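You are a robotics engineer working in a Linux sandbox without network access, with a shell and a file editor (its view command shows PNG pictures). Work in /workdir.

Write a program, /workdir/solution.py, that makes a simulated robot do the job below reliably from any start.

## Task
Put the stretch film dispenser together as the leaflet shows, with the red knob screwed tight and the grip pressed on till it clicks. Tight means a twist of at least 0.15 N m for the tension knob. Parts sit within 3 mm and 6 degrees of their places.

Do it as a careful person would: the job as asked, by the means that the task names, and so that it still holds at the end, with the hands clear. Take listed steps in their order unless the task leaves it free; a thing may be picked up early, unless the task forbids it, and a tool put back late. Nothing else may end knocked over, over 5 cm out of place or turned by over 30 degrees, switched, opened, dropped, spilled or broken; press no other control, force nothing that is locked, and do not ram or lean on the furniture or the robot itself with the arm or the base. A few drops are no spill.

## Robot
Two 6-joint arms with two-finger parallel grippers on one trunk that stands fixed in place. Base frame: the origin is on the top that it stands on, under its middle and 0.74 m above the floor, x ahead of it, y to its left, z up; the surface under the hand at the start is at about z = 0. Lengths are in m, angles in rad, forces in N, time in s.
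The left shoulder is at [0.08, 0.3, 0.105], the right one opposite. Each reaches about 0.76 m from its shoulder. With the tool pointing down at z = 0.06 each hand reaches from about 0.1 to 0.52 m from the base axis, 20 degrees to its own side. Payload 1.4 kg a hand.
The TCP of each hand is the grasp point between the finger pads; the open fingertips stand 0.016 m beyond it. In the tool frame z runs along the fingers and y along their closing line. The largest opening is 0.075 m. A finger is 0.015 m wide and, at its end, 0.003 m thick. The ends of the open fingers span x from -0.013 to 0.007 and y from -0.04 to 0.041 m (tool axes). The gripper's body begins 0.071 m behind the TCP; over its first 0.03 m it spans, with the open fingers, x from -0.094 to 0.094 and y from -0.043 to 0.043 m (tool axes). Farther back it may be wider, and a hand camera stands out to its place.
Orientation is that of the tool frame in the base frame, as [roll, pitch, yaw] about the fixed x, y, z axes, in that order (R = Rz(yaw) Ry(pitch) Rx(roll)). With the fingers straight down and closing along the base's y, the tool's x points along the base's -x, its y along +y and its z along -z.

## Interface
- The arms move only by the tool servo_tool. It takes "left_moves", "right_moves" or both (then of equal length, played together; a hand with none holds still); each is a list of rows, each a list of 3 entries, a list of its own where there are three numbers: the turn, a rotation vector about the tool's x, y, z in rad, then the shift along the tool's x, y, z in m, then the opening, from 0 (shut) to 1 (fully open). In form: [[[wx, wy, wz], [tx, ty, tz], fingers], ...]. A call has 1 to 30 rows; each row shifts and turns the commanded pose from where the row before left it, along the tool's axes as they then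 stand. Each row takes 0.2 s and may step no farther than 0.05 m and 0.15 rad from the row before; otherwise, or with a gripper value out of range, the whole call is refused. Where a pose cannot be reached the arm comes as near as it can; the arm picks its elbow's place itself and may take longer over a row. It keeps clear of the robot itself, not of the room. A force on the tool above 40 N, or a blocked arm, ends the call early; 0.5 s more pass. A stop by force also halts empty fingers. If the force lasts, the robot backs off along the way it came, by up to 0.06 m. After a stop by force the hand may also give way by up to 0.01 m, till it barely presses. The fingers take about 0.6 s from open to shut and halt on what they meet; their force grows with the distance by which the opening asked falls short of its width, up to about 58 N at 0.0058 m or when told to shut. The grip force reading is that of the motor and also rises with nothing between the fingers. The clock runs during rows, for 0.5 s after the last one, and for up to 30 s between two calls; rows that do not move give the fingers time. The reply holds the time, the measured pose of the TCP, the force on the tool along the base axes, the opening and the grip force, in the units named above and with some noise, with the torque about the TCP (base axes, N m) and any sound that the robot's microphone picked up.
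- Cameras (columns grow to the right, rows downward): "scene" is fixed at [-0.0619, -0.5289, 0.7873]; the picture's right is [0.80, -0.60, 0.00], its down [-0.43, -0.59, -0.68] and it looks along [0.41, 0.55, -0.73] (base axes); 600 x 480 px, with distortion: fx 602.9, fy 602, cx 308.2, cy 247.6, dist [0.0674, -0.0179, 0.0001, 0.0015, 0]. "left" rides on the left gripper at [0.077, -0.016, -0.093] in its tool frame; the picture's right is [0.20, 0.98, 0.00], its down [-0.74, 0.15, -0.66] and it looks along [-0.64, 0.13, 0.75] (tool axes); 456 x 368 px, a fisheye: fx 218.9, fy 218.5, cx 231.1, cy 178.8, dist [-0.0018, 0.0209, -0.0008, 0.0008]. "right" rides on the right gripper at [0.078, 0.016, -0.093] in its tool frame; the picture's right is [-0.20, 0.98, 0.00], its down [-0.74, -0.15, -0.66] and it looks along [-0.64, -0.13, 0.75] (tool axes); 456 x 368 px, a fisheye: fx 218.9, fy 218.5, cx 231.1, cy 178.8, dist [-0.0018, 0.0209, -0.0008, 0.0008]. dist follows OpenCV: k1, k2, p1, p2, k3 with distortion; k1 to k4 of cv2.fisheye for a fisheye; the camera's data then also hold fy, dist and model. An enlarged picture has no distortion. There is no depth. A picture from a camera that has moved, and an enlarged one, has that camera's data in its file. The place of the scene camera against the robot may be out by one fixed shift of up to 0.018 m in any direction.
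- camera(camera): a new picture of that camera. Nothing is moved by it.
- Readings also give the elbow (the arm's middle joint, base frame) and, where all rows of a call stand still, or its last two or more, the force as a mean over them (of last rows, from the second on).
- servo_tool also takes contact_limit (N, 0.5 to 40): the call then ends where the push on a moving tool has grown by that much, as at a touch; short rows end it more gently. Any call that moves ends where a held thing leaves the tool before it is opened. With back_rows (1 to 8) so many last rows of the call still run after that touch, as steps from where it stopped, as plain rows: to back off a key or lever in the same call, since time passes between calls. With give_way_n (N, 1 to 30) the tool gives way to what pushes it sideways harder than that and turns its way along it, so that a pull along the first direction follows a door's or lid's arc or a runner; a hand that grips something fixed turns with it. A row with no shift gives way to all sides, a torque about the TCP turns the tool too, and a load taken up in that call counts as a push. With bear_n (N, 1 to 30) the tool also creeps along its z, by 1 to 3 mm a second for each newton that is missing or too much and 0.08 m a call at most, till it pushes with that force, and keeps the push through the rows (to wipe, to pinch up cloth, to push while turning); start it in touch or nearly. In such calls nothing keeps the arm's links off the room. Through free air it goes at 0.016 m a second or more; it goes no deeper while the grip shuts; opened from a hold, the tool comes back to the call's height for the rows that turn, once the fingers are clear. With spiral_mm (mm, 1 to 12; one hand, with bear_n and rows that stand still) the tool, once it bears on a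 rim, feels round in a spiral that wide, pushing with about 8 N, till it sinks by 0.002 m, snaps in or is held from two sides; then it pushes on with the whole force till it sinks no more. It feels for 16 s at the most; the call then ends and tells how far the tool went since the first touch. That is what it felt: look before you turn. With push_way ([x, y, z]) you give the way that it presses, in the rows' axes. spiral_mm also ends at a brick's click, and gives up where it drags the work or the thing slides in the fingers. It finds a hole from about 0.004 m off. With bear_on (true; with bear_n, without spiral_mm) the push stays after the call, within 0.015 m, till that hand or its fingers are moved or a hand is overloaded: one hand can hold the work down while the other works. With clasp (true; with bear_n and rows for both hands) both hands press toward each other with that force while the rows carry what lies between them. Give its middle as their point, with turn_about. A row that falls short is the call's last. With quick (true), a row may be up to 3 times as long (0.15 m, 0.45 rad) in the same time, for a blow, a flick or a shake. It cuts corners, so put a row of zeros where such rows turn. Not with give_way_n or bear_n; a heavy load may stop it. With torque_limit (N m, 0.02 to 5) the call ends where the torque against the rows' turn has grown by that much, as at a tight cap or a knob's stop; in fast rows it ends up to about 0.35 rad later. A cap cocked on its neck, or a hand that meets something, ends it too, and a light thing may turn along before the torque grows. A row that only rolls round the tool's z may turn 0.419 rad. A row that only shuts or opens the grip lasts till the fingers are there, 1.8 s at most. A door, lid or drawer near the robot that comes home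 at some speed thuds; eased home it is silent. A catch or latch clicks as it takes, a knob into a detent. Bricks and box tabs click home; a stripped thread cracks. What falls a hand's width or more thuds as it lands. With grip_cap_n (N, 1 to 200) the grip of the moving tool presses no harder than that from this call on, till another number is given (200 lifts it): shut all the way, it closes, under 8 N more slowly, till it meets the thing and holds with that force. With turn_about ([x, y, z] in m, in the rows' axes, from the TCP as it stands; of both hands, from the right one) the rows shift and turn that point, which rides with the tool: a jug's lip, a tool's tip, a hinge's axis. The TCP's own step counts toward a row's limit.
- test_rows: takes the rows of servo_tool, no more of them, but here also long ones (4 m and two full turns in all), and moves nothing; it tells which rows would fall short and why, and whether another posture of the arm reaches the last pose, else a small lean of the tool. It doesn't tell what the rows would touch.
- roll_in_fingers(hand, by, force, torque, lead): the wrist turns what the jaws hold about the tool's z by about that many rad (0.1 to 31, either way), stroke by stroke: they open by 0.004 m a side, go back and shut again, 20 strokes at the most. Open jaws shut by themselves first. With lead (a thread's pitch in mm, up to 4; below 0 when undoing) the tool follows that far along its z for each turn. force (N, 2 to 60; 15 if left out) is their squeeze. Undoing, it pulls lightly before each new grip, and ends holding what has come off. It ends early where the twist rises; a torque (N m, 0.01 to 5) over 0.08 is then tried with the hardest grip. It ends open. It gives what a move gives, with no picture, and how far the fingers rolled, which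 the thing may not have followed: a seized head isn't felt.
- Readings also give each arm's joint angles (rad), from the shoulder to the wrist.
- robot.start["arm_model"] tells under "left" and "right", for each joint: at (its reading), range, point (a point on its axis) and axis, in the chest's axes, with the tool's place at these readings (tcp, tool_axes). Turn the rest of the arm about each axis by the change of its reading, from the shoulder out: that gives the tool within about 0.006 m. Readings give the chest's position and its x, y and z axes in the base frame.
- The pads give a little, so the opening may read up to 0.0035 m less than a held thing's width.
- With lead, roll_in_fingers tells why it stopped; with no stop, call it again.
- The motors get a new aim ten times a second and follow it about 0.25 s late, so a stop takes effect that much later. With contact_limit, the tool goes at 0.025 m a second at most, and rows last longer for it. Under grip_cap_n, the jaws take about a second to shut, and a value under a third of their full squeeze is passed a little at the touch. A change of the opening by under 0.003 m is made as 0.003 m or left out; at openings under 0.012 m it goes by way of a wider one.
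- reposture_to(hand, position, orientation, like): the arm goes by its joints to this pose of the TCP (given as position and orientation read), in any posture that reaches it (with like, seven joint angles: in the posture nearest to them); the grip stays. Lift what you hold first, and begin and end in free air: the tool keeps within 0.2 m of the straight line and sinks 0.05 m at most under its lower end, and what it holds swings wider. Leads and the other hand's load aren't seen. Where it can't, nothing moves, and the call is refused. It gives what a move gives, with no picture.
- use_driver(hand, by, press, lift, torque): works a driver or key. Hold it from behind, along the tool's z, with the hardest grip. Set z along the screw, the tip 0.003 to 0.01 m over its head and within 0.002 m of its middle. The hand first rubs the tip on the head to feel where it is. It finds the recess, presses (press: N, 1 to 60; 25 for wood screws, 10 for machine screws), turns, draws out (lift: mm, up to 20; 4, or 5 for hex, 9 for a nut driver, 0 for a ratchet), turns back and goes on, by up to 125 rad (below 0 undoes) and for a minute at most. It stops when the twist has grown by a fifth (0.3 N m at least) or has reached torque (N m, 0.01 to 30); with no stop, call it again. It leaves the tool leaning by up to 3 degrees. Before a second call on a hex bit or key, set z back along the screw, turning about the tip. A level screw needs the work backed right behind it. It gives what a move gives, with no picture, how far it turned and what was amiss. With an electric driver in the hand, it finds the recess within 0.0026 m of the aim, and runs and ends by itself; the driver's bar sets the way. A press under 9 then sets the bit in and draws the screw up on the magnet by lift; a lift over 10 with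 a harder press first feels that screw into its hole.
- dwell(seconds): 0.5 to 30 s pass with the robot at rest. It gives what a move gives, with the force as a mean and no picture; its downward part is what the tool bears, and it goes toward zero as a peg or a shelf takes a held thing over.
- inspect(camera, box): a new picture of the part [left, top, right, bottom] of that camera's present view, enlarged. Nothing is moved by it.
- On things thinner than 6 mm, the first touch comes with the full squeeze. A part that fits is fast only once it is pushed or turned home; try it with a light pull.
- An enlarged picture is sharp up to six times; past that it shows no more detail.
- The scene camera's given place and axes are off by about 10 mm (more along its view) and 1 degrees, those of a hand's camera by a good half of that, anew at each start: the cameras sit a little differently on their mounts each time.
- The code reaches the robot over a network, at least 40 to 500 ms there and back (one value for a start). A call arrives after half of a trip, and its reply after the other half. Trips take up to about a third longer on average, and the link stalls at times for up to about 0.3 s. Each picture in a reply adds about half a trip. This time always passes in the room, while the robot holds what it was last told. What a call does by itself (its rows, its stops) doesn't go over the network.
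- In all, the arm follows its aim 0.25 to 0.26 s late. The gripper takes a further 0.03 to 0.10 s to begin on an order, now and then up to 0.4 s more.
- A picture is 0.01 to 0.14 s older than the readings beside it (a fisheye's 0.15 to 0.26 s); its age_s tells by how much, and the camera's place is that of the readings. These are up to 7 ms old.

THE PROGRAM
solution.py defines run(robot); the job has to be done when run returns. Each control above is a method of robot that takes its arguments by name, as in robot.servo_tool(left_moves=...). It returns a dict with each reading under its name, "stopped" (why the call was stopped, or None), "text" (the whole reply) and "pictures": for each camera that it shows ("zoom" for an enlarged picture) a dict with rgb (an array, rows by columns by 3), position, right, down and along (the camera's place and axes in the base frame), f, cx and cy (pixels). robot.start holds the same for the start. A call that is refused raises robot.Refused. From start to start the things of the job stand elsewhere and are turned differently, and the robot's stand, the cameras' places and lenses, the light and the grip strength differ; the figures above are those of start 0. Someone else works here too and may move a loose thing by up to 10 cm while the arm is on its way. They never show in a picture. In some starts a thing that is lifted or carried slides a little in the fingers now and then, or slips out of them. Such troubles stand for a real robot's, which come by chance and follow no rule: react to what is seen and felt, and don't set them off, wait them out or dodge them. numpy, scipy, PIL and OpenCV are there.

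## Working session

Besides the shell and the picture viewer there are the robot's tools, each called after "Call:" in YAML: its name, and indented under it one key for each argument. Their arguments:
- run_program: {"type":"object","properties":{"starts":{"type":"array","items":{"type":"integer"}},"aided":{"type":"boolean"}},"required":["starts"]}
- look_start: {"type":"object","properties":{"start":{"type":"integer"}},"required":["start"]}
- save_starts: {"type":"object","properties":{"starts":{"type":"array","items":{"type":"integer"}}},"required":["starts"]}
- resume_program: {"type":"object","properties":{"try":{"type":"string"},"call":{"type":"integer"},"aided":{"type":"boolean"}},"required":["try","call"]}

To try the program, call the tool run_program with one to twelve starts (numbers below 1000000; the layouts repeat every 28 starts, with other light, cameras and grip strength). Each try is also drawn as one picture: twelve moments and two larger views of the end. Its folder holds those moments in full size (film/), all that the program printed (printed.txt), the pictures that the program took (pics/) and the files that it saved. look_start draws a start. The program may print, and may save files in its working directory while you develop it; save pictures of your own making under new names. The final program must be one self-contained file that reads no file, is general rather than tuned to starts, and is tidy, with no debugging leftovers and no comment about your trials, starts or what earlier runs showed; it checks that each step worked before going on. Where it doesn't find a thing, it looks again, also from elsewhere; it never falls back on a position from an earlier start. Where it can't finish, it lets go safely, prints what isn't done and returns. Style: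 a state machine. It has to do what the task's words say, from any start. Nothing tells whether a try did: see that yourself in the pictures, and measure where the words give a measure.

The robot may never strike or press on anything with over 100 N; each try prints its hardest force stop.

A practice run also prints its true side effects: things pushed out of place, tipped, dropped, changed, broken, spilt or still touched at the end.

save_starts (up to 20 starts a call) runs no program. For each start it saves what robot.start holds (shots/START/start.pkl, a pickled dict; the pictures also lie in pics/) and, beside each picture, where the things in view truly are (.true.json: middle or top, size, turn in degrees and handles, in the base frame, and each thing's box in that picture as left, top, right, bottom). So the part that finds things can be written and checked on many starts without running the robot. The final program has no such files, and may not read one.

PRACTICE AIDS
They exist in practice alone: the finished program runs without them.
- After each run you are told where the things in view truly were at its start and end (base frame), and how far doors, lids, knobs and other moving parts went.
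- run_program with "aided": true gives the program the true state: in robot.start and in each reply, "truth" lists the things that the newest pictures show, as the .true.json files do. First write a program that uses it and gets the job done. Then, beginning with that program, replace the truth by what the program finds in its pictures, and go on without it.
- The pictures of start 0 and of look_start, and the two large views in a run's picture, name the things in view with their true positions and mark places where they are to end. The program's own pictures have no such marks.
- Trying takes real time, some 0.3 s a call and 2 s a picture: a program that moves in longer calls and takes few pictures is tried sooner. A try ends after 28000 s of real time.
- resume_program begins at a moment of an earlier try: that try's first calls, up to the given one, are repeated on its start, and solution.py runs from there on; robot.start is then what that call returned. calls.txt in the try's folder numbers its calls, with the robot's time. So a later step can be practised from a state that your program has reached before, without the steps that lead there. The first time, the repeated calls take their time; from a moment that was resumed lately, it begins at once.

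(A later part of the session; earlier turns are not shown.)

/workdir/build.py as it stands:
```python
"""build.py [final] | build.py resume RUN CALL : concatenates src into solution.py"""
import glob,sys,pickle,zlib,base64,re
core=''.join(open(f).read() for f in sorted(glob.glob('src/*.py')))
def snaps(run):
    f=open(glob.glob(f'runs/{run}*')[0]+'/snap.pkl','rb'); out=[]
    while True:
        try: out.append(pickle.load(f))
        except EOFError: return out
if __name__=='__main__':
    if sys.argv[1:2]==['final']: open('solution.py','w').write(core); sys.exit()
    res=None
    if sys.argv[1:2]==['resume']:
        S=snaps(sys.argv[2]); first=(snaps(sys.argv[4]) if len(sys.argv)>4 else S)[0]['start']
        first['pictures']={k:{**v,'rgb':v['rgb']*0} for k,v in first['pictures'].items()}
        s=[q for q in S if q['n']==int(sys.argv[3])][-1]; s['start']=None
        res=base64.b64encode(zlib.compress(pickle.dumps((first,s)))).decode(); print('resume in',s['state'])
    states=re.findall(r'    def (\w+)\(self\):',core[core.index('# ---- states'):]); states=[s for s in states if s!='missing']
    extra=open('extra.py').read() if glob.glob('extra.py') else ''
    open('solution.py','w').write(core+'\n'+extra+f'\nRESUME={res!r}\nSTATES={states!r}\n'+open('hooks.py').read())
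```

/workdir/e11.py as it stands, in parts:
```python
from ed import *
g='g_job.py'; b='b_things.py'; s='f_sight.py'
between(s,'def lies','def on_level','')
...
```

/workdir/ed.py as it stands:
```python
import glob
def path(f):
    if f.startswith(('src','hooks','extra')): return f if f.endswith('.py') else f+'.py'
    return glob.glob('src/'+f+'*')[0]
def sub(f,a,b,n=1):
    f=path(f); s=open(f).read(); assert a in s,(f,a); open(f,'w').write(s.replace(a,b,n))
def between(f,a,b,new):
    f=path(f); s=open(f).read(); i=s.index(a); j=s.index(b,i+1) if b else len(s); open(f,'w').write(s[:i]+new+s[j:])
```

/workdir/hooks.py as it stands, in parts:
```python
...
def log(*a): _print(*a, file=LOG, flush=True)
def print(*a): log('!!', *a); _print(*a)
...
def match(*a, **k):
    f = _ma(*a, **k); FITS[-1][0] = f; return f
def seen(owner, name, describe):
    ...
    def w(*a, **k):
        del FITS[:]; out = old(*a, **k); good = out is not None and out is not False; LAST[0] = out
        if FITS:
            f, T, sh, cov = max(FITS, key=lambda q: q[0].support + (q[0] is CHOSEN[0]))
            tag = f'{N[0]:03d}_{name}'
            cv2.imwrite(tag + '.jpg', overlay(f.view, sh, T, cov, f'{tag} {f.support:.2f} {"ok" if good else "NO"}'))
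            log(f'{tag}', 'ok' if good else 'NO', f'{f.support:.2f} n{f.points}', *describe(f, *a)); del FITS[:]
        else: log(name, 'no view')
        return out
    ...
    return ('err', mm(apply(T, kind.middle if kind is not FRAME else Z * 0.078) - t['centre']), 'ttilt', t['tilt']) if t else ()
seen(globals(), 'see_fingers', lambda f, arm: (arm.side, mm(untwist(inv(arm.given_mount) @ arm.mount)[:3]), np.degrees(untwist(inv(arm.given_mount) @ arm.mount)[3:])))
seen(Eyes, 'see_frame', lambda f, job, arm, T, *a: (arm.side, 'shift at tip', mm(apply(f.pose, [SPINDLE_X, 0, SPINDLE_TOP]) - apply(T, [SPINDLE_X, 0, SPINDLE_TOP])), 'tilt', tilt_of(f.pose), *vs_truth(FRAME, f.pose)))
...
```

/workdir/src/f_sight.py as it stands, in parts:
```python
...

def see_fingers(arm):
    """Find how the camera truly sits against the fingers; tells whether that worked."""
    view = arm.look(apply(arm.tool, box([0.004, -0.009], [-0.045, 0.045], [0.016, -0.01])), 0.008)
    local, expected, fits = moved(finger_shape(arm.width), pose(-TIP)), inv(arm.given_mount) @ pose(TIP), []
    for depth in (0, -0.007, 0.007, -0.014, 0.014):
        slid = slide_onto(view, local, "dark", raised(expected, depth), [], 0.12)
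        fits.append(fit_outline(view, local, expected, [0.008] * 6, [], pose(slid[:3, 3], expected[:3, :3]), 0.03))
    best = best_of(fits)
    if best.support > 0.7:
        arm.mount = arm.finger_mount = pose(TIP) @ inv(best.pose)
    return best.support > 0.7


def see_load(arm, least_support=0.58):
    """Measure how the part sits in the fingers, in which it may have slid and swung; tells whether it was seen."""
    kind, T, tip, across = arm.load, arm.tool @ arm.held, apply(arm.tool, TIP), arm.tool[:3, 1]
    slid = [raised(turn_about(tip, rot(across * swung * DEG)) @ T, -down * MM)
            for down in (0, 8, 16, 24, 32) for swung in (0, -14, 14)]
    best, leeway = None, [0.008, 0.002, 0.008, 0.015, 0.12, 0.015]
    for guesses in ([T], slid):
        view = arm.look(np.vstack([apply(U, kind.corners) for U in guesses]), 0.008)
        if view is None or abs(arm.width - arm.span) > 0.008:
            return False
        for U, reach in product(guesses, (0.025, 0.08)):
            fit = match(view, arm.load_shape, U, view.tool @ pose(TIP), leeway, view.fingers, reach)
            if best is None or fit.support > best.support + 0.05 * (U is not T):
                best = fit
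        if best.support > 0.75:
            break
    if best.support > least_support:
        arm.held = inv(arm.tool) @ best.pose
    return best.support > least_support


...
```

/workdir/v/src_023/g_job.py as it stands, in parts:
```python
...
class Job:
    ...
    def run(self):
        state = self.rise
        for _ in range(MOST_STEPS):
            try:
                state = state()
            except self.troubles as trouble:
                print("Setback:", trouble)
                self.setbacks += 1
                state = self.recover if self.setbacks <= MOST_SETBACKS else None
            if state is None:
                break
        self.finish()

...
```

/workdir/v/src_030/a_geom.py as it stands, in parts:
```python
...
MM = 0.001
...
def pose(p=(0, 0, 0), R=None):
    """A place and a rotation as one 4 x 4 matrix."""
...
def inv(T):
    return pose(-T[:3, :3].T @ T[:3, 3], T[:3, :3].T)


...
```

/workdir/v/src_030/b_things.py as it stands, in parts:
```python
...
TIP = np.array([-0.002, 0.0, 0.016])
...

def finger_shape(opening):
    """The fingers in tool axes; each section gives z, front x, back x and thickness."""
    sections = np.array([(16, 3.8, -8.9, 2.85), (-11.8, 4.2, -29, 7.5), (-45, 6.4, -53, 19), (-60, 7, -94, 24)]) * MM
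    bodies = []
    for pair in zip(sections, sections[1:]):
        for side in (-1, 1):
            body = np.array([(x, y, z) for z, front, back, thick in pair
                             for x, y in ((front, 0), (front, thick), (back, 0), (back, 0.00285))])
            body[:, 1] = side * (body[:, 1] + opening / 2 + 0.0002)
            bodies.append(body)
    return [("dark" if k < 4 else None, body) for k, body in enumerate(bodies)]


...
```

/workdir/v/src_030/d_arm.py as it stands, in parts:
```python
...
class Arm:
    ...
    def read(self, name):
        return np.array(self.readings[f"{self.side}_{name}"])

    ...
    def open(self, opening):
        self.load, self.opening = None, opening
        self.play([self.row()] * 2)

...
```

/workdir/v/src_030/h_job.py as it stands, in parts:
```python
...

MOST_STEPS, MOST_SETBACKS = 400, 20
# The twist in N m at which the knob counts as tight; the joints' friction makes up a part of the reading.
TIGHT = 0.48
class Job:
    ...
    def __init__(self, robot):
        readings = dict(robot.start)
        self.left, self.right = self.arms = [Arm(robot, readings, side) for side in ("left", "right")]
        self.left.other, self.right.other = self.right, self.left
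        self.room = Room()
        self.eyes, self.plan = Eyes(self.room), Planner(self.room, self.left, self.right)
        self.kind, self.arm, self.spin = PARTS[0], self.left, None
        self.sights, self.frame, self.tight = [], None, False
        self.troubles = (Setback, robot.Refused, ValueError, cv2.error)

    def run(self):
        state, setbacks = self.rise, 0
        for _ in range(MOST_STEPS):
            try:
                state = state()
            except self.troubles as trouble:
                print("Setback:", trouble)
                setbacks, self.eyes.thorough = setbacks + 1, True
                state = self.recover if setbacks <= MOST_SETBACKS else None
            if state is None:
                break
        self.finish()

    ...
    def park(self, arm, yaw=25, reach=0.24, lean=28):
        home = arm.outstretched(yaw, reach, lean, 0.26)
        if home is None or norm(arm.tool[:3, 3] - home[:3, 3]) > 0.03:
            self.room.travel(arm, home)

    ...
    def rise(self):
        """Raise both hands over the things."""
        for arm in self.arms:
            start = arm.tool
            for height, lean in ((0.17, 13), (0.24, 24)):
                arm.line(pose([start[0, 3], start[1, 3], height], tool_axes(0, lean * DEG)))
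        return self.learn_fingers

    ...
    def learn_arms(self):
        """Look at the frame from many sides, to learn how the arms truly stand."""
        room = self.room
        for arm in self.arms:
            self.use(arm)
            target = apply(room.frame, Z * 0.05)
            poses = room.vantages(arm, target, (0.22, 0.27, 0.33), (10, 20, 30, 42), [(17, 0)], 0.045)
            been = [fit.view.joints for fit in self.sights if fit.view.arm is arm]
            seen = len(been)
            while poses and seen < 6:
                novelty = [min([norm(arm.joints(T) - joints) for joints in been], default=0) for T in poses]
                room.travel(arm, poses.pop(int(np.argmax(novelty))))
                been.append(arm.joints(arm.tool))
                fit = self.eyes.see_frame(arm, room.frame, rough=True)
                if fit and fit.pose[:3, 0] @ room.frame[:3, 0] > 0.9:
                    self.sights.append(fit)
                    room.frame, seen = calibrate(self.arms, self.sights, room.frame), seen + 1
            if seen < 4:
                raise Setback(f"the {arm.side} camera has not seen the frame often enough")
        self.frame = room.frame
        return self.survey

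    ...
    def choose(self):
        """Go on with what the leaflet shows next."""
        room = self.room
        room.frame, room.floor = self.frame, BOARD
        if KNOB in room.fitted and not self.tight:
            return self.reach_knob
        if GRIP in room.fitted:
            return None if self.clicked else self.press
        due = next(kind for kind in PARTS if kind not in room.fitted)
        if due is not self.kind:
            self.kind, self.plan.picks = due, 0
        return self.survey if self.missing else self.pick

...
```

```bash
cd /workdir && python3 - <<'E'
from ed import *
between('b_things','def finger_shape(opening):','            body[:, 1] = side','''def finger_shape(opening):
    """The fingers in tool axes; each section gives z, front x, back x, thickness and how far its back edge recedes."""
    sections = MM * np.array([(16, 3.8, -8.5, 2.5, 0), (-11.8, 4.2, -29.5, 7, 0.1),
                              (-45, 6.4, -55, 18, 1.2), (-60, 7, -94, 24, 1.2)])
    bodies = []
    for pair in zip(sections, sections[1:]):
        for side in (-1, 1):
            body = np.array([(x, y, z) for z, front, back, thick, recess in pair
                             for x, y in ((front, 0), (front, thick), (back, recess), (back, recess + 0.00285))])
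''')
sub('f_sight','def see_fingers(arm):','def see_fingers(arm, least_support):')
sub('f_sight','''    if best.support > 0.7:
        arm.mount = arm.finger_mount = pose(TIP) @ inv(best.pose)
    return best.support > 0.7''','''    if best.support > least_support:
        arm.mount = arm.finger_mount = pose(TIP) @ inv(best.pose)
    return best.support > least_support''')
sub('h_job','''        for arm in self.arms:
            for yaw, reach, lean in ((25, 0.24, 28), (0, 0.27, 35), (45, 0.24, 45), (-20, 0.22, 25), (10, 0.3, 55)):
                self.park(arm, yaw, reach, lean)
                if see_fingers(arm):
                    break''','''        places = (25, 0.24, 28), (0, 0.27, 35), (45, 0.24, 45), (-20, 0.22, 25), (10, 0.3, 55)
        for arm in self.arms:
            for least_support, place in product((0.78, 0.6), places):
                self.park(arm, *place)
                if see_fingers(arm, least_support):
                    break''')
sub('h_job','MOST_STEPS, MOST_SETBACKS = 400, 20\n','# The limits on the steps of the whole job and on the setbacks with any one part.\nMOST_STEPS, MOST_SETBACKS = 500, 15\n')
sub('h_job','self.sights, self.frame, self.tight = [], None, False','self.sights, self.frame, self.tight, self.setbacks = [], None, False, 0')
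sub('h_job','state, setbacks = self.rise, 0','state = self.rise')
sub('h_job','''                setbacks, self.eyes.thorough = setbacks + 1, True
                state = self.recover if setbacks <= MOST_SETBACKS else None''','''                self.setbacks, self.eyes.thorough = self.setbacks + 1, True
                state = self.recover if self.setbacks <= MOST_SETBACKS else None''')
sub('h_job','''        self.frame = room.frame
        return self.survey''','''        self.frame, self.setbacks = room.frame, 0
        return self.survey''')
sub('h_job','self.kind, self.plan.picks = due, 0','self.kind, self.plan.picks, self.setbacks = due, 0, 0')
sub('hooks.py',"seen(globals(), 'see_fingers', lambda f, arm:","seen(globals(), 'see_fingers', lambda f, arm, *a:")
sub('hooks.py',"good = out is not None and out is not False;","good = out is not None and (isinstance(out, (np.ndarray, tuple)) or bool(out));")
E
python3 lint.py; python3 build.py; mkdir -p v/src_031; cp src/*.py v/src_031/
cat > marg.py <<'E'
"""supports of accepted / needed fits by kind of look: marg.py RUNS..."""
import sys,glob,re,collections,numpy as np
S=collections.defaultdict(list)
for r in sys.argv[1:]:
  for d in glob.glob(f'runs/{r}*'):
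    st=''
    for l in open(d+'/log.txt'):
        m=re.match(r'== (\w+)',l)
        if m: st=m[1]
        m=re.match(r'\d+_(see_\w+) (ok|NO) ([\d.]+) n(\d+) (.*)',l)
        if m and st!='survey':
            k=re.search(r'disc|black|roll|orange|collar|knob|rubber',m[5]) if m[1] in('see_load','see_fitted') or (m[1]=='see_loose' and st=='pick') else None
            S[(m[1],st if m[1] in('see_frame','see_loose') else '',k[0] if k else '')].append((float(m[3]),m[2]=='ok'))
for k,v in sorted(S.items()):
    v=np.array(v); print(*k,len(v),'NO',int((v[:,1]==0).sum()),np.round(np.percentile(v[:,0],[0,2,10,50])*100).astype(int))
E
python3 marg.py 027 028 030
```

```text
1912 lines
see_fingers   185 NO 0 [39 59 62 70]
see_fitted  black 31 NO 0 [89 90 91 93]
see_fitted  collar 31 NO 0 [73 75 79 84]
see_fitted  disc 31 NO 0 [92 92 93 94]
see_fitted  orange 31 NO 0 [96 96 97 98]
see_fitted  roll 31 NO 0 [84 85 91 97]
see_fitted  rubber 30 NO 0 [71 72 78 89]
see_frame check_seat  185 NO 0 [73 77 79 85]
see_frame find_frame  67 NO 36 [21 22 27 63]
see_frame learn_arms  341 NO 0 [73 79 82 87]
see_frame press  30 NO 0 [75 75 77 81]
see_frame thread  530 NO 8 [34 64 76 85]
see_from_side   262 NO 1 [60 69 77 91]
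see_knob   708 NO 0 [72 75 79 85]
see_load  black 94 NO 0 [82 83 85 92]
see_load  collar 117 NO 0 [ 93  93  97 100]
see_load  disc 99 NO 0 [77 80 83 99]
see_load  knob 150 NO 0 [70 74 77 83]
see_load  orange 146 NO 0 [84 88 92 99]
see_load  roll 166 NO 0 [76 80 84 92]
see_load  rubber 140 NO 0 [79 83 85 96]
see_loose pick black 71 NO 1 [37 76 85 92]
see_loose pick collar 121 NO 0 [81 83 87 93]
see_loose pick disc 69 NO 0 [ 88  93  96 100]
see_loose pick knob 140 NO 0 [78 86 89 92]
see_loose pick orange 126 NO 0 [91 94 96 99]
see_loose pick roll 121 NO 0 [63 73 82 95]
see_loose pick rubber 129 NO 14 [ 4 19 67 93]
see_loose relay  72 NO 4 [20 46 88 94]
see_rod   8 NO 4 [ 0  0  0 72]
```

Call:
run_program:
  starts: [89,103,112,113,114,115,116,117]

```text
start 89: the program ran to its end; ended at 996 s after 537 calls; force stops 0; side effects: none; picture: runs/031_start89/film.png
truly, at the start (base frame, m): brake disc middle [0.443, -0.049, 0.017], turned -60.0 degrees; black core plug middle [0.369, 0.392, 0.026], turned -171.0 degrees; stretch film roll middle [0.44, 0.288, 0.062], turned 167.0 degrees; orange core plug middle [0.421, -0.285, 0.027], turned -78.0 degrees; thrust collar middle [0.355, 0.018, 0.017], turned -39.0 degrees; tension knob middle [0.453, -0.206, 0.025], turned 154.0 degrees; rubber grip middle [0.3, -0.328, 0.029], turned -45.0 degrees; dispenser frame middle [0.325, 0.115, 0.09], turned -180.0 degrees; orange t-shirt middle [0.597, -0.347, 0.04], its own corners (two of the hem, then the upper outer ends) [[0.553, -0.354, 0.006], [0.598, -0.355, 0.005], [0.652, -0.425, 0.005], [0.584, -0.237, 0.005]], the middle of its top edge [0.644, -0.332, 0.006], 19% lying open; white clothes tub middle [0.599, -0.34, 0.038], turned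 -90.0 degrees; grey work board middle [0.325, 0.05, 0.009], turned -90.0 degrees; leaflet middle [0.599, 0.08, 0.133], turned -90.0 degrees; bundle of card pads middle [0.606, 0.57, 0.014], turned -87.0 degrees
truly, at the end (base frame, m): brake disc middle [0.367, 0.115, 0.024], turned -47.0 degrees; black core plug middle [0.367, 0.115, 0.042], turned 138.0 degrees; stretch film roll middle [0.367, 0.115, 0.085], turned 136.0 degrees; orange core plug middle [0.367, 0.115, 0.129], turned -77.0 degrees; thrust collar middle [0.368, 0.114, 0.148], turned -17.0 degrees; tension knob middle [0.367, 0.115, 0.165], turned 159.0 degrees; rubber grip middle [0.269, 0.116, 0.075], turned -74.0 degrees; dispenser frame middle [0.325, 0.115, 0.09], turned 180.0 degrees; orange t-shirt middle [0.597, -0.347, 0.04], its own corners (two of the hem, then the upper outer ends) [[0.553, -0.354, 0.006], [0.598, -0.355, 0.005], [0.652, -0.425, 0.005], [0.584, -0.237, 0.005]], the middle of its top edge [0.644, -0.332, 0.006], 19% lying open; white clothes tub middle [0.599, -0.34, 0.038], turned -90.0 degrees; grey work board middle [0.325, 0.05, 0.009], turned -90.0 degrees; bundle of card pads middle [0.606, 0.57, 0.014], turned -87.0 degrees
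Setback: the orange core plug was not seen where it had been
The dispenser is put together.

start 103: the program ran to its end; ended at 962 s after 466 calls; force stops 0; side effects: none; picture: runs/031_start103/film.png
truly, at the start (base frame, m): brake disc middle [0.305, 0.25, 0.017], turned -90.0 degrees; black core plug middle [0.388, 0.371, 0.026], turned -104.0 degrees; stretch film roll middle [0.415, 0.275, 0.062], turned -90.0 degrees; orange core plug middle [0.371, -0.178, 0.027], turned -176.0 degrees; thrust collar middle [0.433, -0.022, 0.017], turned 139.0 degrees; tension knob middle [0.293, -0.223, 0.025], turned 106.0 degrees; rubber grip middle [0.403, -0.369, 0.028], turned 149.0 degrees; dispenser frame middle [0.325, 0.115, 0.09], turned -180.0 degrees; orange t-shirt middle [0.597, -0.347, 0.04], its own corners (two of the hem, then the upper outer ends) [[0.553, -0.354, 0.006], [0.598, -0.355, 0.005], [0.652, -0.425, 0.005], [0.584, -0.237, 0.005]], the middle of its top edge [0.644, -0.332, 0.006], 19% lying open; white clothes tub middle [0.599, -0.34, 0.038], turned -90.0 degrees; grey work board middle [0.325, 0.05, 0.009], turned -90.0 degrees; leaflet middle [0.599, 0.08, 0.133], turned -90.0 degrees; bundle of card pads middle [0.606, 0.57, 0.014], turned -87.0 degrees
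truly, at the end (base frame, m): brake disc middle [0.368, 0.115, 0.024], turned -107.0 degrees; black core plug middle [0.368, 0.116, 0.042], turned -89.0 degrees; stretch film roll middle [0.368, 0.116, 0.085], turned -117.0 degrees; orange core plug middle [0.368, 0.115, 0.129], turned -153.0 degrees; thrust collar middle [0.369, 0.115, 0.148], turned 138.0 degrees; tension knob middle [0.368, 0.116, 0.165], turned 98.0 degrees; rubber grip middle [0.27, 0.116, 0.075], turned -106.0 degrees; dispenser frame middle [0.326, 0.116, 0.09], turned 180.0 degrees; orange t-shirt middle [0.597, -0.347, 0.04], its own corners (two of the hem, then the upper outer ends) [[0.553, -0.354, 0.006], [0.598, -0.355, 0.005], [0.652, -0.425, 0.005], [0.584, -0.237, 0.005]], the middle of its top edge [0.644, -0.332, 0.006], 19% lying open; white clothes tub middle [0.599, -0.34, 0.038], turned -90.0 degrees; grey work board middle [0.325, 0.05, 0.009], turned -90.0 degrees; bundle of card pads middle [0.606, 0.57, 0.014], turned -87.0 degrees
The dispenser is put together.

start 112: the program ran to its end; ended at 904 s after 522 calls; force stops 0; side effects: none; picture: runs/031_start112/film.png
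truly, at the start (base frame, m): brake disc middle [0.428, 0.012, 0.017], turned 66.0 degrees; black core plug middle [0.325, 0.35, 0.026], turned -90.0 degrees; stretch film roll middle [0.42, 0.303, 0.062], turned 77.0 degrees; orange core plug middle [0.46, -0.35, 0.027], turned -67.0 degrees; thrust collar middle [0.298, 0.036, 0.017], turned -39.0 degrees; tension knob middle [0.411, -0.182, 0.025], turned -159.0 degrees; rubber grip middle [0.361, -0.325, 0.029], turned -114.0 degrees; dispenser frame middle [0.325, 0.115, 0.09], turned -180.0 degrees; orange t-shirt middle [0.597, -0.347, 0.04], its own corners (two of the hem, then the upper outer ends) [[0.553, -0.354, 0.006], [0.598, -0.355, 0.005], [0.652, -0.425, 0.005], [0.584, -0.237, 0.005]], the middle of its top edge [0.644, -0.332, 0.006], 19% lying open; white clothes tub middle [0.599, -0.34, 0.038], turned -90.0 degrees; grey work board middle [0.325, 0.05, 0.009], turned -90.0 degrees; leaflet middle [0.599, 0.08, 0.133], turned -90.0 degrees; bundle of card pads middle [0.606, 0.57, 0.014], turned -87.0 degrees
truly, at the end (base frame, m): brake disc middle [0.368, 0.115, 0.024], turned 64.0 degrees; black core plug middle [0.368, 0.115, 0.042], turned -130.0 degrees; stretch film roll middle [0.368, 0.115, 0.085], turned 47.0 degrees; orange core plug middle [0.368, 0.115, 0.129], turned -2.0 degrees; thrust collar middle [0.368, 0.114, 0.148], turned -103.0 degrees; tension knob middle [0.367, 0.115, 0.165], turned -140.0 degrees; rubber grip middle [0.269, 0.116, 0.075], turned -58.0 degrees; dispenser frame middle [0.325, 0.115, 0.09], turned 179.0 degrees; orange t-shirt middle [0.597, -0.347, 0.04], its own corners (two of the hem, then the upper outer ends) [[0.553, -0.354, 0.006],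 [0.598, -0.355, 0.005], [0.652, -0.425, 0.005], [0.584, -0.237, 0.005]], the middle of its top edge [0.644, -0.332, 0.006], 19% lying open; white clothes tub middle [0.599, -0.34, 0.038], turned -90.0 degrees; grey work board middle [0.325, 0.05, 0.009], turned -90.0 degrees; bundle of card pads middle [0.606, 0.57, 0.014], turned -87.0 degrees
Setback: there is too little room round the brake disc
Setback: there is too little room round the thrust collar
The dispenser is put together.

start 113: the program ran to its end; ended at 926 s after 513 calls; force stops 0; side effects: none; picture: runs/031_start113/film.png
truly, at the start (base frame, m): brake disc middle [0.448, 0.207, 0.017], turned -178.0 degrees; black core plug middle [0.381, 0.43, 0.026], turned -124.0 degrees; stretch film roll middle [0.425, 0.32, 0.062], turned 7.0 degrees; orange core plug middle [0.459, -0.227, 0.027], turned 0.0 degrees; thrust collar middle [0.461, -0.022, 0.017], turned -99.0 degrees; tension knob middle [0.295, -0.28, 0.025], turned 61.0 degrees; rubber grip middle [0.445, -0.493, 0.017], turned -94.0 degrees; orange t-shirt middle [0.602, -0.355, 0.04], its own corners (two of the hem, then the upper outer ends) [[0.558, -0.361, 0.006], [0.603, -0.363, 0.005], [0.657, -0.433, 0.005], [0.589, -0.245, 0.005]], the middle of its top edge [0.649, -0.34, 0.006], 19% lying open; white clothes tub middle [0.604, -0.348, 0.038], turned -90.0 degrees; grey work board middle [0.325, 0.05, 0.009], turned -90.0 degrees; bundle of card pads middle [0.606, 0.57, 0.014], turned -87.0 degrees; dispenser frame middle [0.325, 0.115, 0.09], turned -180.0 degrees; leaflet middle [0.599, 0.08, 0.133], turned -90.0 degrees
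truly, at the end (base frame, m): brake disc middle [0.367, 0.114, 0.024], turned 162.0 degrees; black core plug middle [0.368, 0.115, 0.042], turned 175.0 degrees; stretch film roll middle [0.368, 0.115, 0.085], turned -24.0 degrees; orange core plug middle [0.368, 0.114, 0.129], turned 96.0 degrees; thrust collar middle [0.368, 0.114, 0.148], turned -137.0 degrees; tension knob middle [0.367, 0.114, 0.165], turned 99.0 degrees; rubber grip middle [0.269, 0.116, 0.075], turned 137.0 degrees; dispenser frame middle [0.325, 0.115, 0.09], turned 179.0 degrees; orange t-shirt middle [0.602, -0.355, 0.04], its own corners (two of the hem, then the upper outer ends) [[0.558, -0.361, 0.006], [0.603, -0.363, 0.005], [0.657, -0.433, 0.005], [0.589, -0.245, 0.005]], the middle of its top edge [0.649, -0.34, 0.006], 19% lying open; white clothes tub middle [0.604, -0.348, 0.038], turned -90.0 degrees; grey work board middle [0.325, 0.05, 0.009], turned -90.0 degrees; bundle of card pads middle [0.606, 0.57, 0.014], turned -87.0 degrees
The dispenser is put together.

start 114: the program ran to its end; ended at 857 s after 509 calls; force stops 0; side effects: none; picture: runs/031_start114/film.png
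truly, at the start (base frame, m): brake disc middle [0.305, 0.25, 0.017], turned -90.0 degrees; black core plug middle [0.325, 0.35, 0.026], turned -90.0 degrees; stretch film roll middle [0.407, 0.324, 0.062], turned 111.0 degrees; orange core plug middle [0.429, -0.313, 0.027], turned 120.0 degrees; thrust collar middle [0.444, 0.025, 0.017], turned 176.0 degrees; tension knob middle [0.337, -0.356, 0.025], turned -52.0 degrees; rubber grip middle [0.33, -0.197, 0.029], turned -37.0 degrees; dispenser frame middle [0.325, 0.115, 0.09], turned -180.0 degrees; orange t-shirt middle [0.597, -0.347, 0.04], its own corners (two of the hem, then the upper outer ends) [[0.553, -0.354, 0.006], [0.598, -0.355, 0.005], [0.652, -0.425, 0.005], [0.584, -0.237, 0.005]], the middle of its top edge [0.644, -0.332, 0.006], 19% lying open; white clothes tub middle [0.599, -0.34, 0.038], turned -90.0 degrees; grey work board middle [0.325, 0.05, 0.009], turned -90.0 degrees; leaflet middle [0.599, 0.08, 0.133], turned -90.0 degrees; bundle of card pads middle [0.606, 0.57, 0.014], turned -87.0 degrees
truly, at the end (base frame, m): brake disc middle [0.367, 0.115, 0.024], turned -109.0 degrees; black core plug middle [0.367, 0.115, 0.042], turned -107.0 degrees; stretch film roll middle [0.367, 0.114, 0.085], turned 69.0 degrees; orange core plug middle [0.367, 0.115, 0.129], turned -161.0 degrees; thrust collar middle [0.368, 0.114, 0.148], turned 152.0 degrees; tension knob middle [0.367, 0.115, 0.165], turned -19.0 degrees; rubber grip middle [0.269, 0.116, 0.075], turned -70.0 degrees; dispenser frame middle [0.325, 0.115, 0.09], turned 180.0 degrees; orange t-shirt middle [0.597, -0.347, 0.04], its own corners (two of the hem, then the upper outer ends) [[0.553, -0.354, 0.006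], [0.598, -0.355, 0.005], [0.652, -0.425, 0.005], [0.584, -0.237, 0.005]], the middle of its top edge [0.644, -0.332, 0.006], 19% lying open; white clothes tub middle [0.599, -0.34, 0.038], turned -90.0 degrees; grey work board middle [0.325, 0.05, 0.009], turned -90.0 degrees; bundle of card pads middle [0.606, 0.57, 0.014], turned -87.0 degrees
The dispenser is put together.

start 115: the program ran to its end; ended at 966 s after 538 calls; force stops 0; side effects: none; picture: runs/031_start115/film.png
truly, at the start (base frame, m): brake disc middle [0.377, 0.196, 0.017], turned 172.0 degrees; black core plug middle [0.37, 0.416, 0.026], turned 169.0 degrees; stretch film roll middle [0.404, 0.308, 0.062], turned 161.0 degrees; orange core plug middle [0.455, -0.195, 0.027], turned -23.0 degrees; thrust collar middle [0.384, 0.021, 0.017], turned 50.0 degrees; tension knob middle [0.3, -0.23, 0.025], turned 77.0 degrees; rubber grip middle [0.382, -0.256, 0.029], turned 5.0 degrees; dispenser frame middle [0.325, 0.115, 0.09], turned -180.0 degrees; grey work board middle [0.325, 0.05, 0.009], turned -90.0 degrees; orange t-shirt middle [0.597, -0.347, 0.04], its own corners (two of the hem, then the upper outer ends) [[0.553, -0.354, 0.006], [0.598, -0.355, 0.005], [0.652, -0.425, 0.005], [0.584, -0.237, 0.005]], the middle of its top edge [0.644, -0.332, 0.006], 19% lying open; white clothes tub middle [0.599, -0.34, 0.038], turned -90.0 degrees; leaflet middle [0.599, 0.075, 0.133], turned -90.0 degrees; bundle of card pads middle [0.606, 0.57, 0.014], turned -87.0 degrees
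truly, at the end (base frame, m): brake disc middle [0.367, 0.116, 0.024], turned -159.0 degrees; black core plug middle [0.367, 0.116, 0.042], turned 111.0 degrees; stretch film roll middle [0.368, 0.115, 0.085], turned 70.0 degrees; orange core plug middle [0.368, 0.115, 0.129], turned 37.0 degrees; thrust collar middle [0.368, 0.115, 0.148], turned 61.0 degrees; tension knob middle [0.368, 0.115, 0.165], turned 32.0 degrees; rubber grip middle [0.27, 0.116, 0.075], turned -166.0 degrees; dispenser frame middle [0.326, 0.116, 0.09], turned 180.0 degrees; grey work board middle [0.325, 0.05, 0.009], turned -90.0 degrees; orange t-shirt middle [0.597, -0.347, 0.04], its own corners (two of the hem, then the upper outer ends) [[0.553, -0.354, 0.006], [0.598, -0.355, 0.005], [0.652, -0.425, 0.005], [0.584, -0.237, 0.005]], the middle of its top edge [0.644, -0.332, 0.006], 19% lying open; white clothes tub middle [0.599, -0.34, 0.038], turned -90.0 degrees; bundle of card pads middle [0.606, 0.57, 0.014], turned -87.0 degrees
Setback: the stretch film roll was not seen where it had been
The dispenser is put together.

start 116: the program ran to its end; ended at 916 s after 516 calls; force stops 0; side effects: none; picture: runs/031_start116/film.png
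truly, at the start (base frame, m): brake disc middle [0.405, 0.035, 0.017], turned -71.0 degrees; black core plug middle [0.325, 0.35, 0.026], turned -90.0 degrees; stretch film roll middle [0.443, 0.316, 0.062], turned 26.0 degrees; orange core plug middle [0.449, -0.182, 0.027], turned -132.0 degrees; thrust collar middle [0.339, 0.014, 0.017], turned -127.0 degrees; tension knob middle [0.42, -0.331, 0.025], turned -180.0 degrees; rubber grip middle [0.312, -0.291, 0.029], turned 15.0 degrees; dispenser frame middle [0.325, 0.115, 0.09], turned -180.0 degrees; orange t-shirt middle [0.597, -0.347, 0.04], its own corners (two of the hem, then the upper outer ends) [[0.553, -0.354, 0.006], [0.598, -0.355, 0.005], [0.652, -0.425, 0.005], [0.584, -0.237, 0.005]], the middle of its top edge [0.644, -0.332, 0.006], 19% lying open; white clothes tub middle [0.599, -0.34, 0.038], turned -90.0 degrees; grey work board middle [0.325, 0.05, 0.009], turned -90.0 degrees; leaflet middle [0.599, 0.08, 0.133], turned -90.0 degrees; bundle of card pads middle [0.606, 0.57, 0.014], turned -87.0 degrees
truly, at the end (base frame, m): brake disc middle [0.368, 0.115, 0.024], turned 13.0 degrees; black core plug middle [0.367, 0.115, 0.042], turned -139.0 degrees; stretch film roll middle [0.368, 0.115, 0.085], turned -20.0 degrees; orange core plug middle [0.368, 0.115, 0.129], turned -57.0 degrees; thrust collar middle [0.368, 0.115, 0.148], turned -133.0 degrees; tension knob middle [0.367, 0.115, 0.165], turned -143.0 degrees; rubber grip middle [0.269, 0.116, 0.075], turned -168.0 degrees; dispenser frame middle [0.325, 0.115, 0.09], turned 180.0 degrees; orange t-shirt middle [0.597, -0.347, 0.04], its own corners (two of the hem, then the upper outer ends) [[0.553, -0.354, 0.006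], [0.598, -0.355, 0.005], [0.652, -0.425, 0.005], [0.584, -0.237, 0.005]], the middle of its top edge [0.644, -0.332, 0.006], 19% lying open; white clothes tub middle [0.599, -0.34, 0.038], turned -90.0 degrees; grey work board middle [0.325, 0.05, 0.009], turned -90.0 degrees; bundle of card pads middle [0.606, 0.57, 0.014], turned -87.0 degrees
The dispenser is put together.

start 117: the program ran to its end; ended at 1108 s after 539 calls; force stops 0; side effects: none; picture: runs/031_start117/film.png
truly, at the start (base frame, m): brake disc middle [0.443, -0.049, 0.017], turned -60.0 degrees; black core plug middle [0.369, 0.392, 0.026], turned -171.0 degrees; stretch film roll middle [0.44, 0.288, 0.062], turned 167.0 degrees; orange core plug middle [0.421, -0.285, 0.027], turned -78.0 degrees; thrust collar middle [0.355, 0.018, 0.017], turned -39.0 degrees; tension knob middle [0.453, -0.206, 0.025], turned 154.0 degrees; rubber grip middle [0.3, -0.328, 0.029], turned -45.0 degrees; dispenser frame middle [0.325, 0.115, 0.09], turned -180.0 degrees; orange t-shirt middle [0.597, -0.347, 0.04], its own corners (two of the hem, then the upper outer ends) [[0.553, -0.354, 0.006], [0.598, -0.355, 0.005], [0.652, -0.425, 0.005], [0.584, -0.237, 0.005]], the middle of its top edge [0.644, -0.332, 0.006], 19% lying open; white clothes tub middle [0.599, -0.34, 0.038], turned -90.0 degrees; grey work board middle [0.325, 0.05, 0.009], turned -90.0 degrees; leaflet middle [0.599, 0.08, 0.133], turned -90.0 degrees; bundle of card pads middle [0.606, 0.57, 0.014], turned -87.0 degrees
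truly, at the end (base frame, m): black core plug middle [0.367, 0.115, 0.042], turned 133.0 degrees; stretch film roll middle [0.367, 0.115, 0.085], turned 144.0 degrees; orange core plug middle [0.367, 0.115, 0.129], turned -26.0 degrees; thrust collar middle [0.368, 0.114, 0.148], turned 13.0 degrees; tension knob middle [0.367, 0.115, 0.165], turned -139.0 degrees; rubber grip middle [0.269, 0.116, 0.075], turned -160.0 degrees; dispenser frame middle [0.325, 0.115, 0.09], turned 179.0 degrees; orange t-shirt middle [0.597, -0.347, 0.04], its own corners (two of the hem, then the upper outer ends) [[0.553, -0.354, 0.006], [0.598, -0.355, 0.005], [0.652, -0.425, 0.005], [0.584, -0.237, 0.005]], the middle of its top edge [0.644, -0.332, 0.006], 19% lying open; white clothes tub middle [0.599, -0.34, 0.038], turned -90.0 degrees; grey work board middle [0.325, 0.05, 0.009], turned -90.0 degrees; bundle of card pads middle [0.606, 0.57, 0.014], turned -87.0 degrees
Setback: the thrust collar is not in the hand
The dispenser is put together.
```

```bash
cd /workdir; cat > tq.py <<'E'
"""knob torque: tq.py RUNS"""
import sys,glob,re,numpy as np
for r in sys.argv[1:]:
  for d in sorted(glob.glob(f'runs/{r}*')):
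    L=open(d+'/log.txt').read(); parts=L.split('== turn_knob')[1:]
    if not parts: continue
    tz=lambda s:[float(x) for x in re.findall(r'twist_knob.* Tz (-?[\d.]+)',s.split('\n== ')[0])]
    free=[tz(p)[0] for p in parts[:-2] if tz(p)]
    print(d[5:],'free %.2f..%.2f'%(min(free),max(free)),'last',tz(parts[-1])[-5:],'sounds',set(re.findall(r'heard: ([^\']*)',L)))
E
python3 tq.py 031; python3 sm.py 031 | sed 's/@[0-9]*//g' | cut -c1-260
```

```text
031_start103 free -0.04..0.06 last [-0.06] sounds {'snap'}
031_start112 free -0.04..0.05 last [-0.05] sounds {'snap'}
031_start113 free -0.04..0.08 last [-0.08] sounds {'snap'}
031_start114 free -0.04..0.08 last [-0.08] sounds {'snap'}
031_start115 free -0.02..0.07 last [-0.09] sounds {'snap'}
031_start116 free -0.02..0.06 last [-0.02] sounds {'snap'}
031_start117 free -0.03..0.06 last [-0.09] sounds {'snap'}
031_start89 free -0.01..0.06 last [-0.08] sounds {'snap'}
031_start89 S bra bla str > str ora no:211_see_loose no:213_see_loose [the orange core plug was not seen where it had been] R ora no:220_see_loose > ora thr ten > ten rub rub w w w w P #532snap | strokes 18 END calls 537 cpu 93.476977506
031_start103 S bra bla str ora thr ten rub rub w P #461snap | strokes 18 END calls 466 cpu 69.397862137
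031_start112 S bra [there is too little room round the brake disc] R bra bla str ora ora no:199_see_loose > ora thr [there is too little room round the thrust collar] R thr ten > ten rub rub no:475_see_frame w w P #517snap | strokes 18 END calls 522 cpu 90.016
031_start113 S bra bla str ora > ora thr ten > ten rub P #508snap | strokes 18 END calls 513 cpu 85.47812683
031_start114 S bra bla str ora > ora thr ten > ten rub w w w P #504snap | strokes 18 END calls 509 cpu 82.891434963
031_start115 S bra bla str > str no:157_see_loose [the stretch film roll was not seen where it had been] R str > str ora > ora thr ten rub rub w P #533snap | strokes 18 END calls 538 cpu 90.652485864
031_start116 S bra bla str ora > ora thr ten no:290_see_loose > ten rub w P #511snap | strokes 18 END calls 516 cpu 88.590265105
031_start117 S bra bla str > str ora > ora thr STOP#273 [the thrust collar is not in the hand] R S thr ten > ten rub w P #534snap | strokes 18 END calls 539 cpu 90.15612826
```

```bash
cd /workdir && sed -i "s/r'twist_knob\.\* Tz (-?\[\\\\d\.\]+)'/r'(?:twist_knob|line<line n3).* Tz (-?[\\\\d.]+)'/" tq.py && grep -c "line<line n3" tq.py; python3 tq.py 031 | cut -c1-130; awk '/== turn_knob/{b=""} {b=b"\n"$0} /== choose tension/{s=b} END{print s}' runs/031_start114/log.txt | grep -v miss | cut -c1-200 | head -14
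```

```text
1
031_start103 free -0.04..0.06 last [0.26, 0.37, 0.44, 0.39, 0.5] sounds {'snap'}
031_start112 free -0.04..0.05 last [0.3, 0.37, 0.34, 0.43, 0.55] sounds {'snap'}
031_start113 free -0.04..0.08 last [0.37, 0.39, 0.49, 0.43, 0.58] sounds {'snap'}
031_start114 free -0.04..0.08 last [0.3, 0.32, 0.34, 0.4, 0.49] sounds {'snap'}
031_start115 free -0.02..0.07 last [0.32, 0.33, 0.43, 0.49, 0.52] sounds {'snap'}
031_start116 free -0.02..0.06 last [0.32, 0.36, 0.39, 0.47, 0.49] sounds {'snap'}
031_start117 free -0.03..0.06 last [0.28, 0.32, 0.32, 0.43, 0.59] sounds {'snap'}
031_start89 free -0.01..0.06 last [0.37, 0.32, 0.44, 0.42, 0.57] sounds {'snap'}

== turn_knob tension knob left call 436 cpu 75
 #437 739.5s l twist_knob<turn_knob n19 {'torque_limit': 0.3} [366.1 118.4 176.5] F [0.9, -0.4, -0.2] Tz -0.08 w 0.0365 34.2 stopped in row 14 (left hand): the torque grew by the amount asked; the com
 #438 740.7s l line<line n3  [366.2 119.2 176.4] F [-1.0, -1.7, 0.9] Tz 0.18 w 0.0365 34.4  
 #439 741.9s l line<line n3  [366.4 119.5 176.5] F [0.2, -2.9, 0.6] Tz 0.3 w 0.0365 34.1  
 #440 743.0s l line<line n3  [366.7 119.5 176.3] F [-1.6, -1.6, 0.1] Tz 0.32 w 0.0365 33.9  
 #441 744.2s l line<line n3  [367.  120.1 176.2] F [-1.6, -3.1, -0.3] Tz 0.34 w 0.0365 34.4  
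 #442 745.4s l line<line n3  [367.4 120.9 176.5] F [-0.6, -1.6, 0.7] Tz 0.4 w 0.0365 33.9  
 #443 746.5s l line<line n3  [367.6 121.4 176.5] F [-2.6, -2.4, -1.0] Tz 0.49 w 0.0365 34.5  
 #444 748.1s l open<turn_knob n2  [364.2 125.4 178.5] F [-0.5, -0.9, -2.0] Tz 0.05 w 0.0596 0.0  
445_see_knob ok 0.82 n183 [ 40.1   1.1 141.1] [-0.1  0.4] None None None frame None None None
 #446 750.2s l line<line n4  [365.6 127.9 214.7] F [0.3, -0.1, -0.4] Tz 0.03 w 0.0596 0.1  
== choose tension knob left call 446 cpu 76
```

```bash
cd /workdir && cat extra.py | head && python3 build.py final && wc -l solution.py && python3 lint.py 2>&1 | head -20; grep -n "open(\|import \|savez\|imwrite\|truth\|pickle" solution.py | head -30; diff -rq src v/src_031 | head
```

```text
1911 solution.py
1912 lines
11:from collections import namedtuple
12:from functools import lru_cache
13:from itertools import product
15:import cv2
16:import numpy as np
17:from scipy.optimize import least_squares
18:from scipy.spatial.transform import Rotation
717:    def open(self, opening):
1528:        arm.open(arm.opening)
1759:        arm.open(kind.opening)
1798:        arm.open(kind.opening)
1817:        arm.open(KNOB.opening)
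1853:        arm.open(KNOB.opening)
1873:        arm.open(0)
1882:        arm.open(FULL_OPENING)
1893:            arm.open(KNOB.opening)
```

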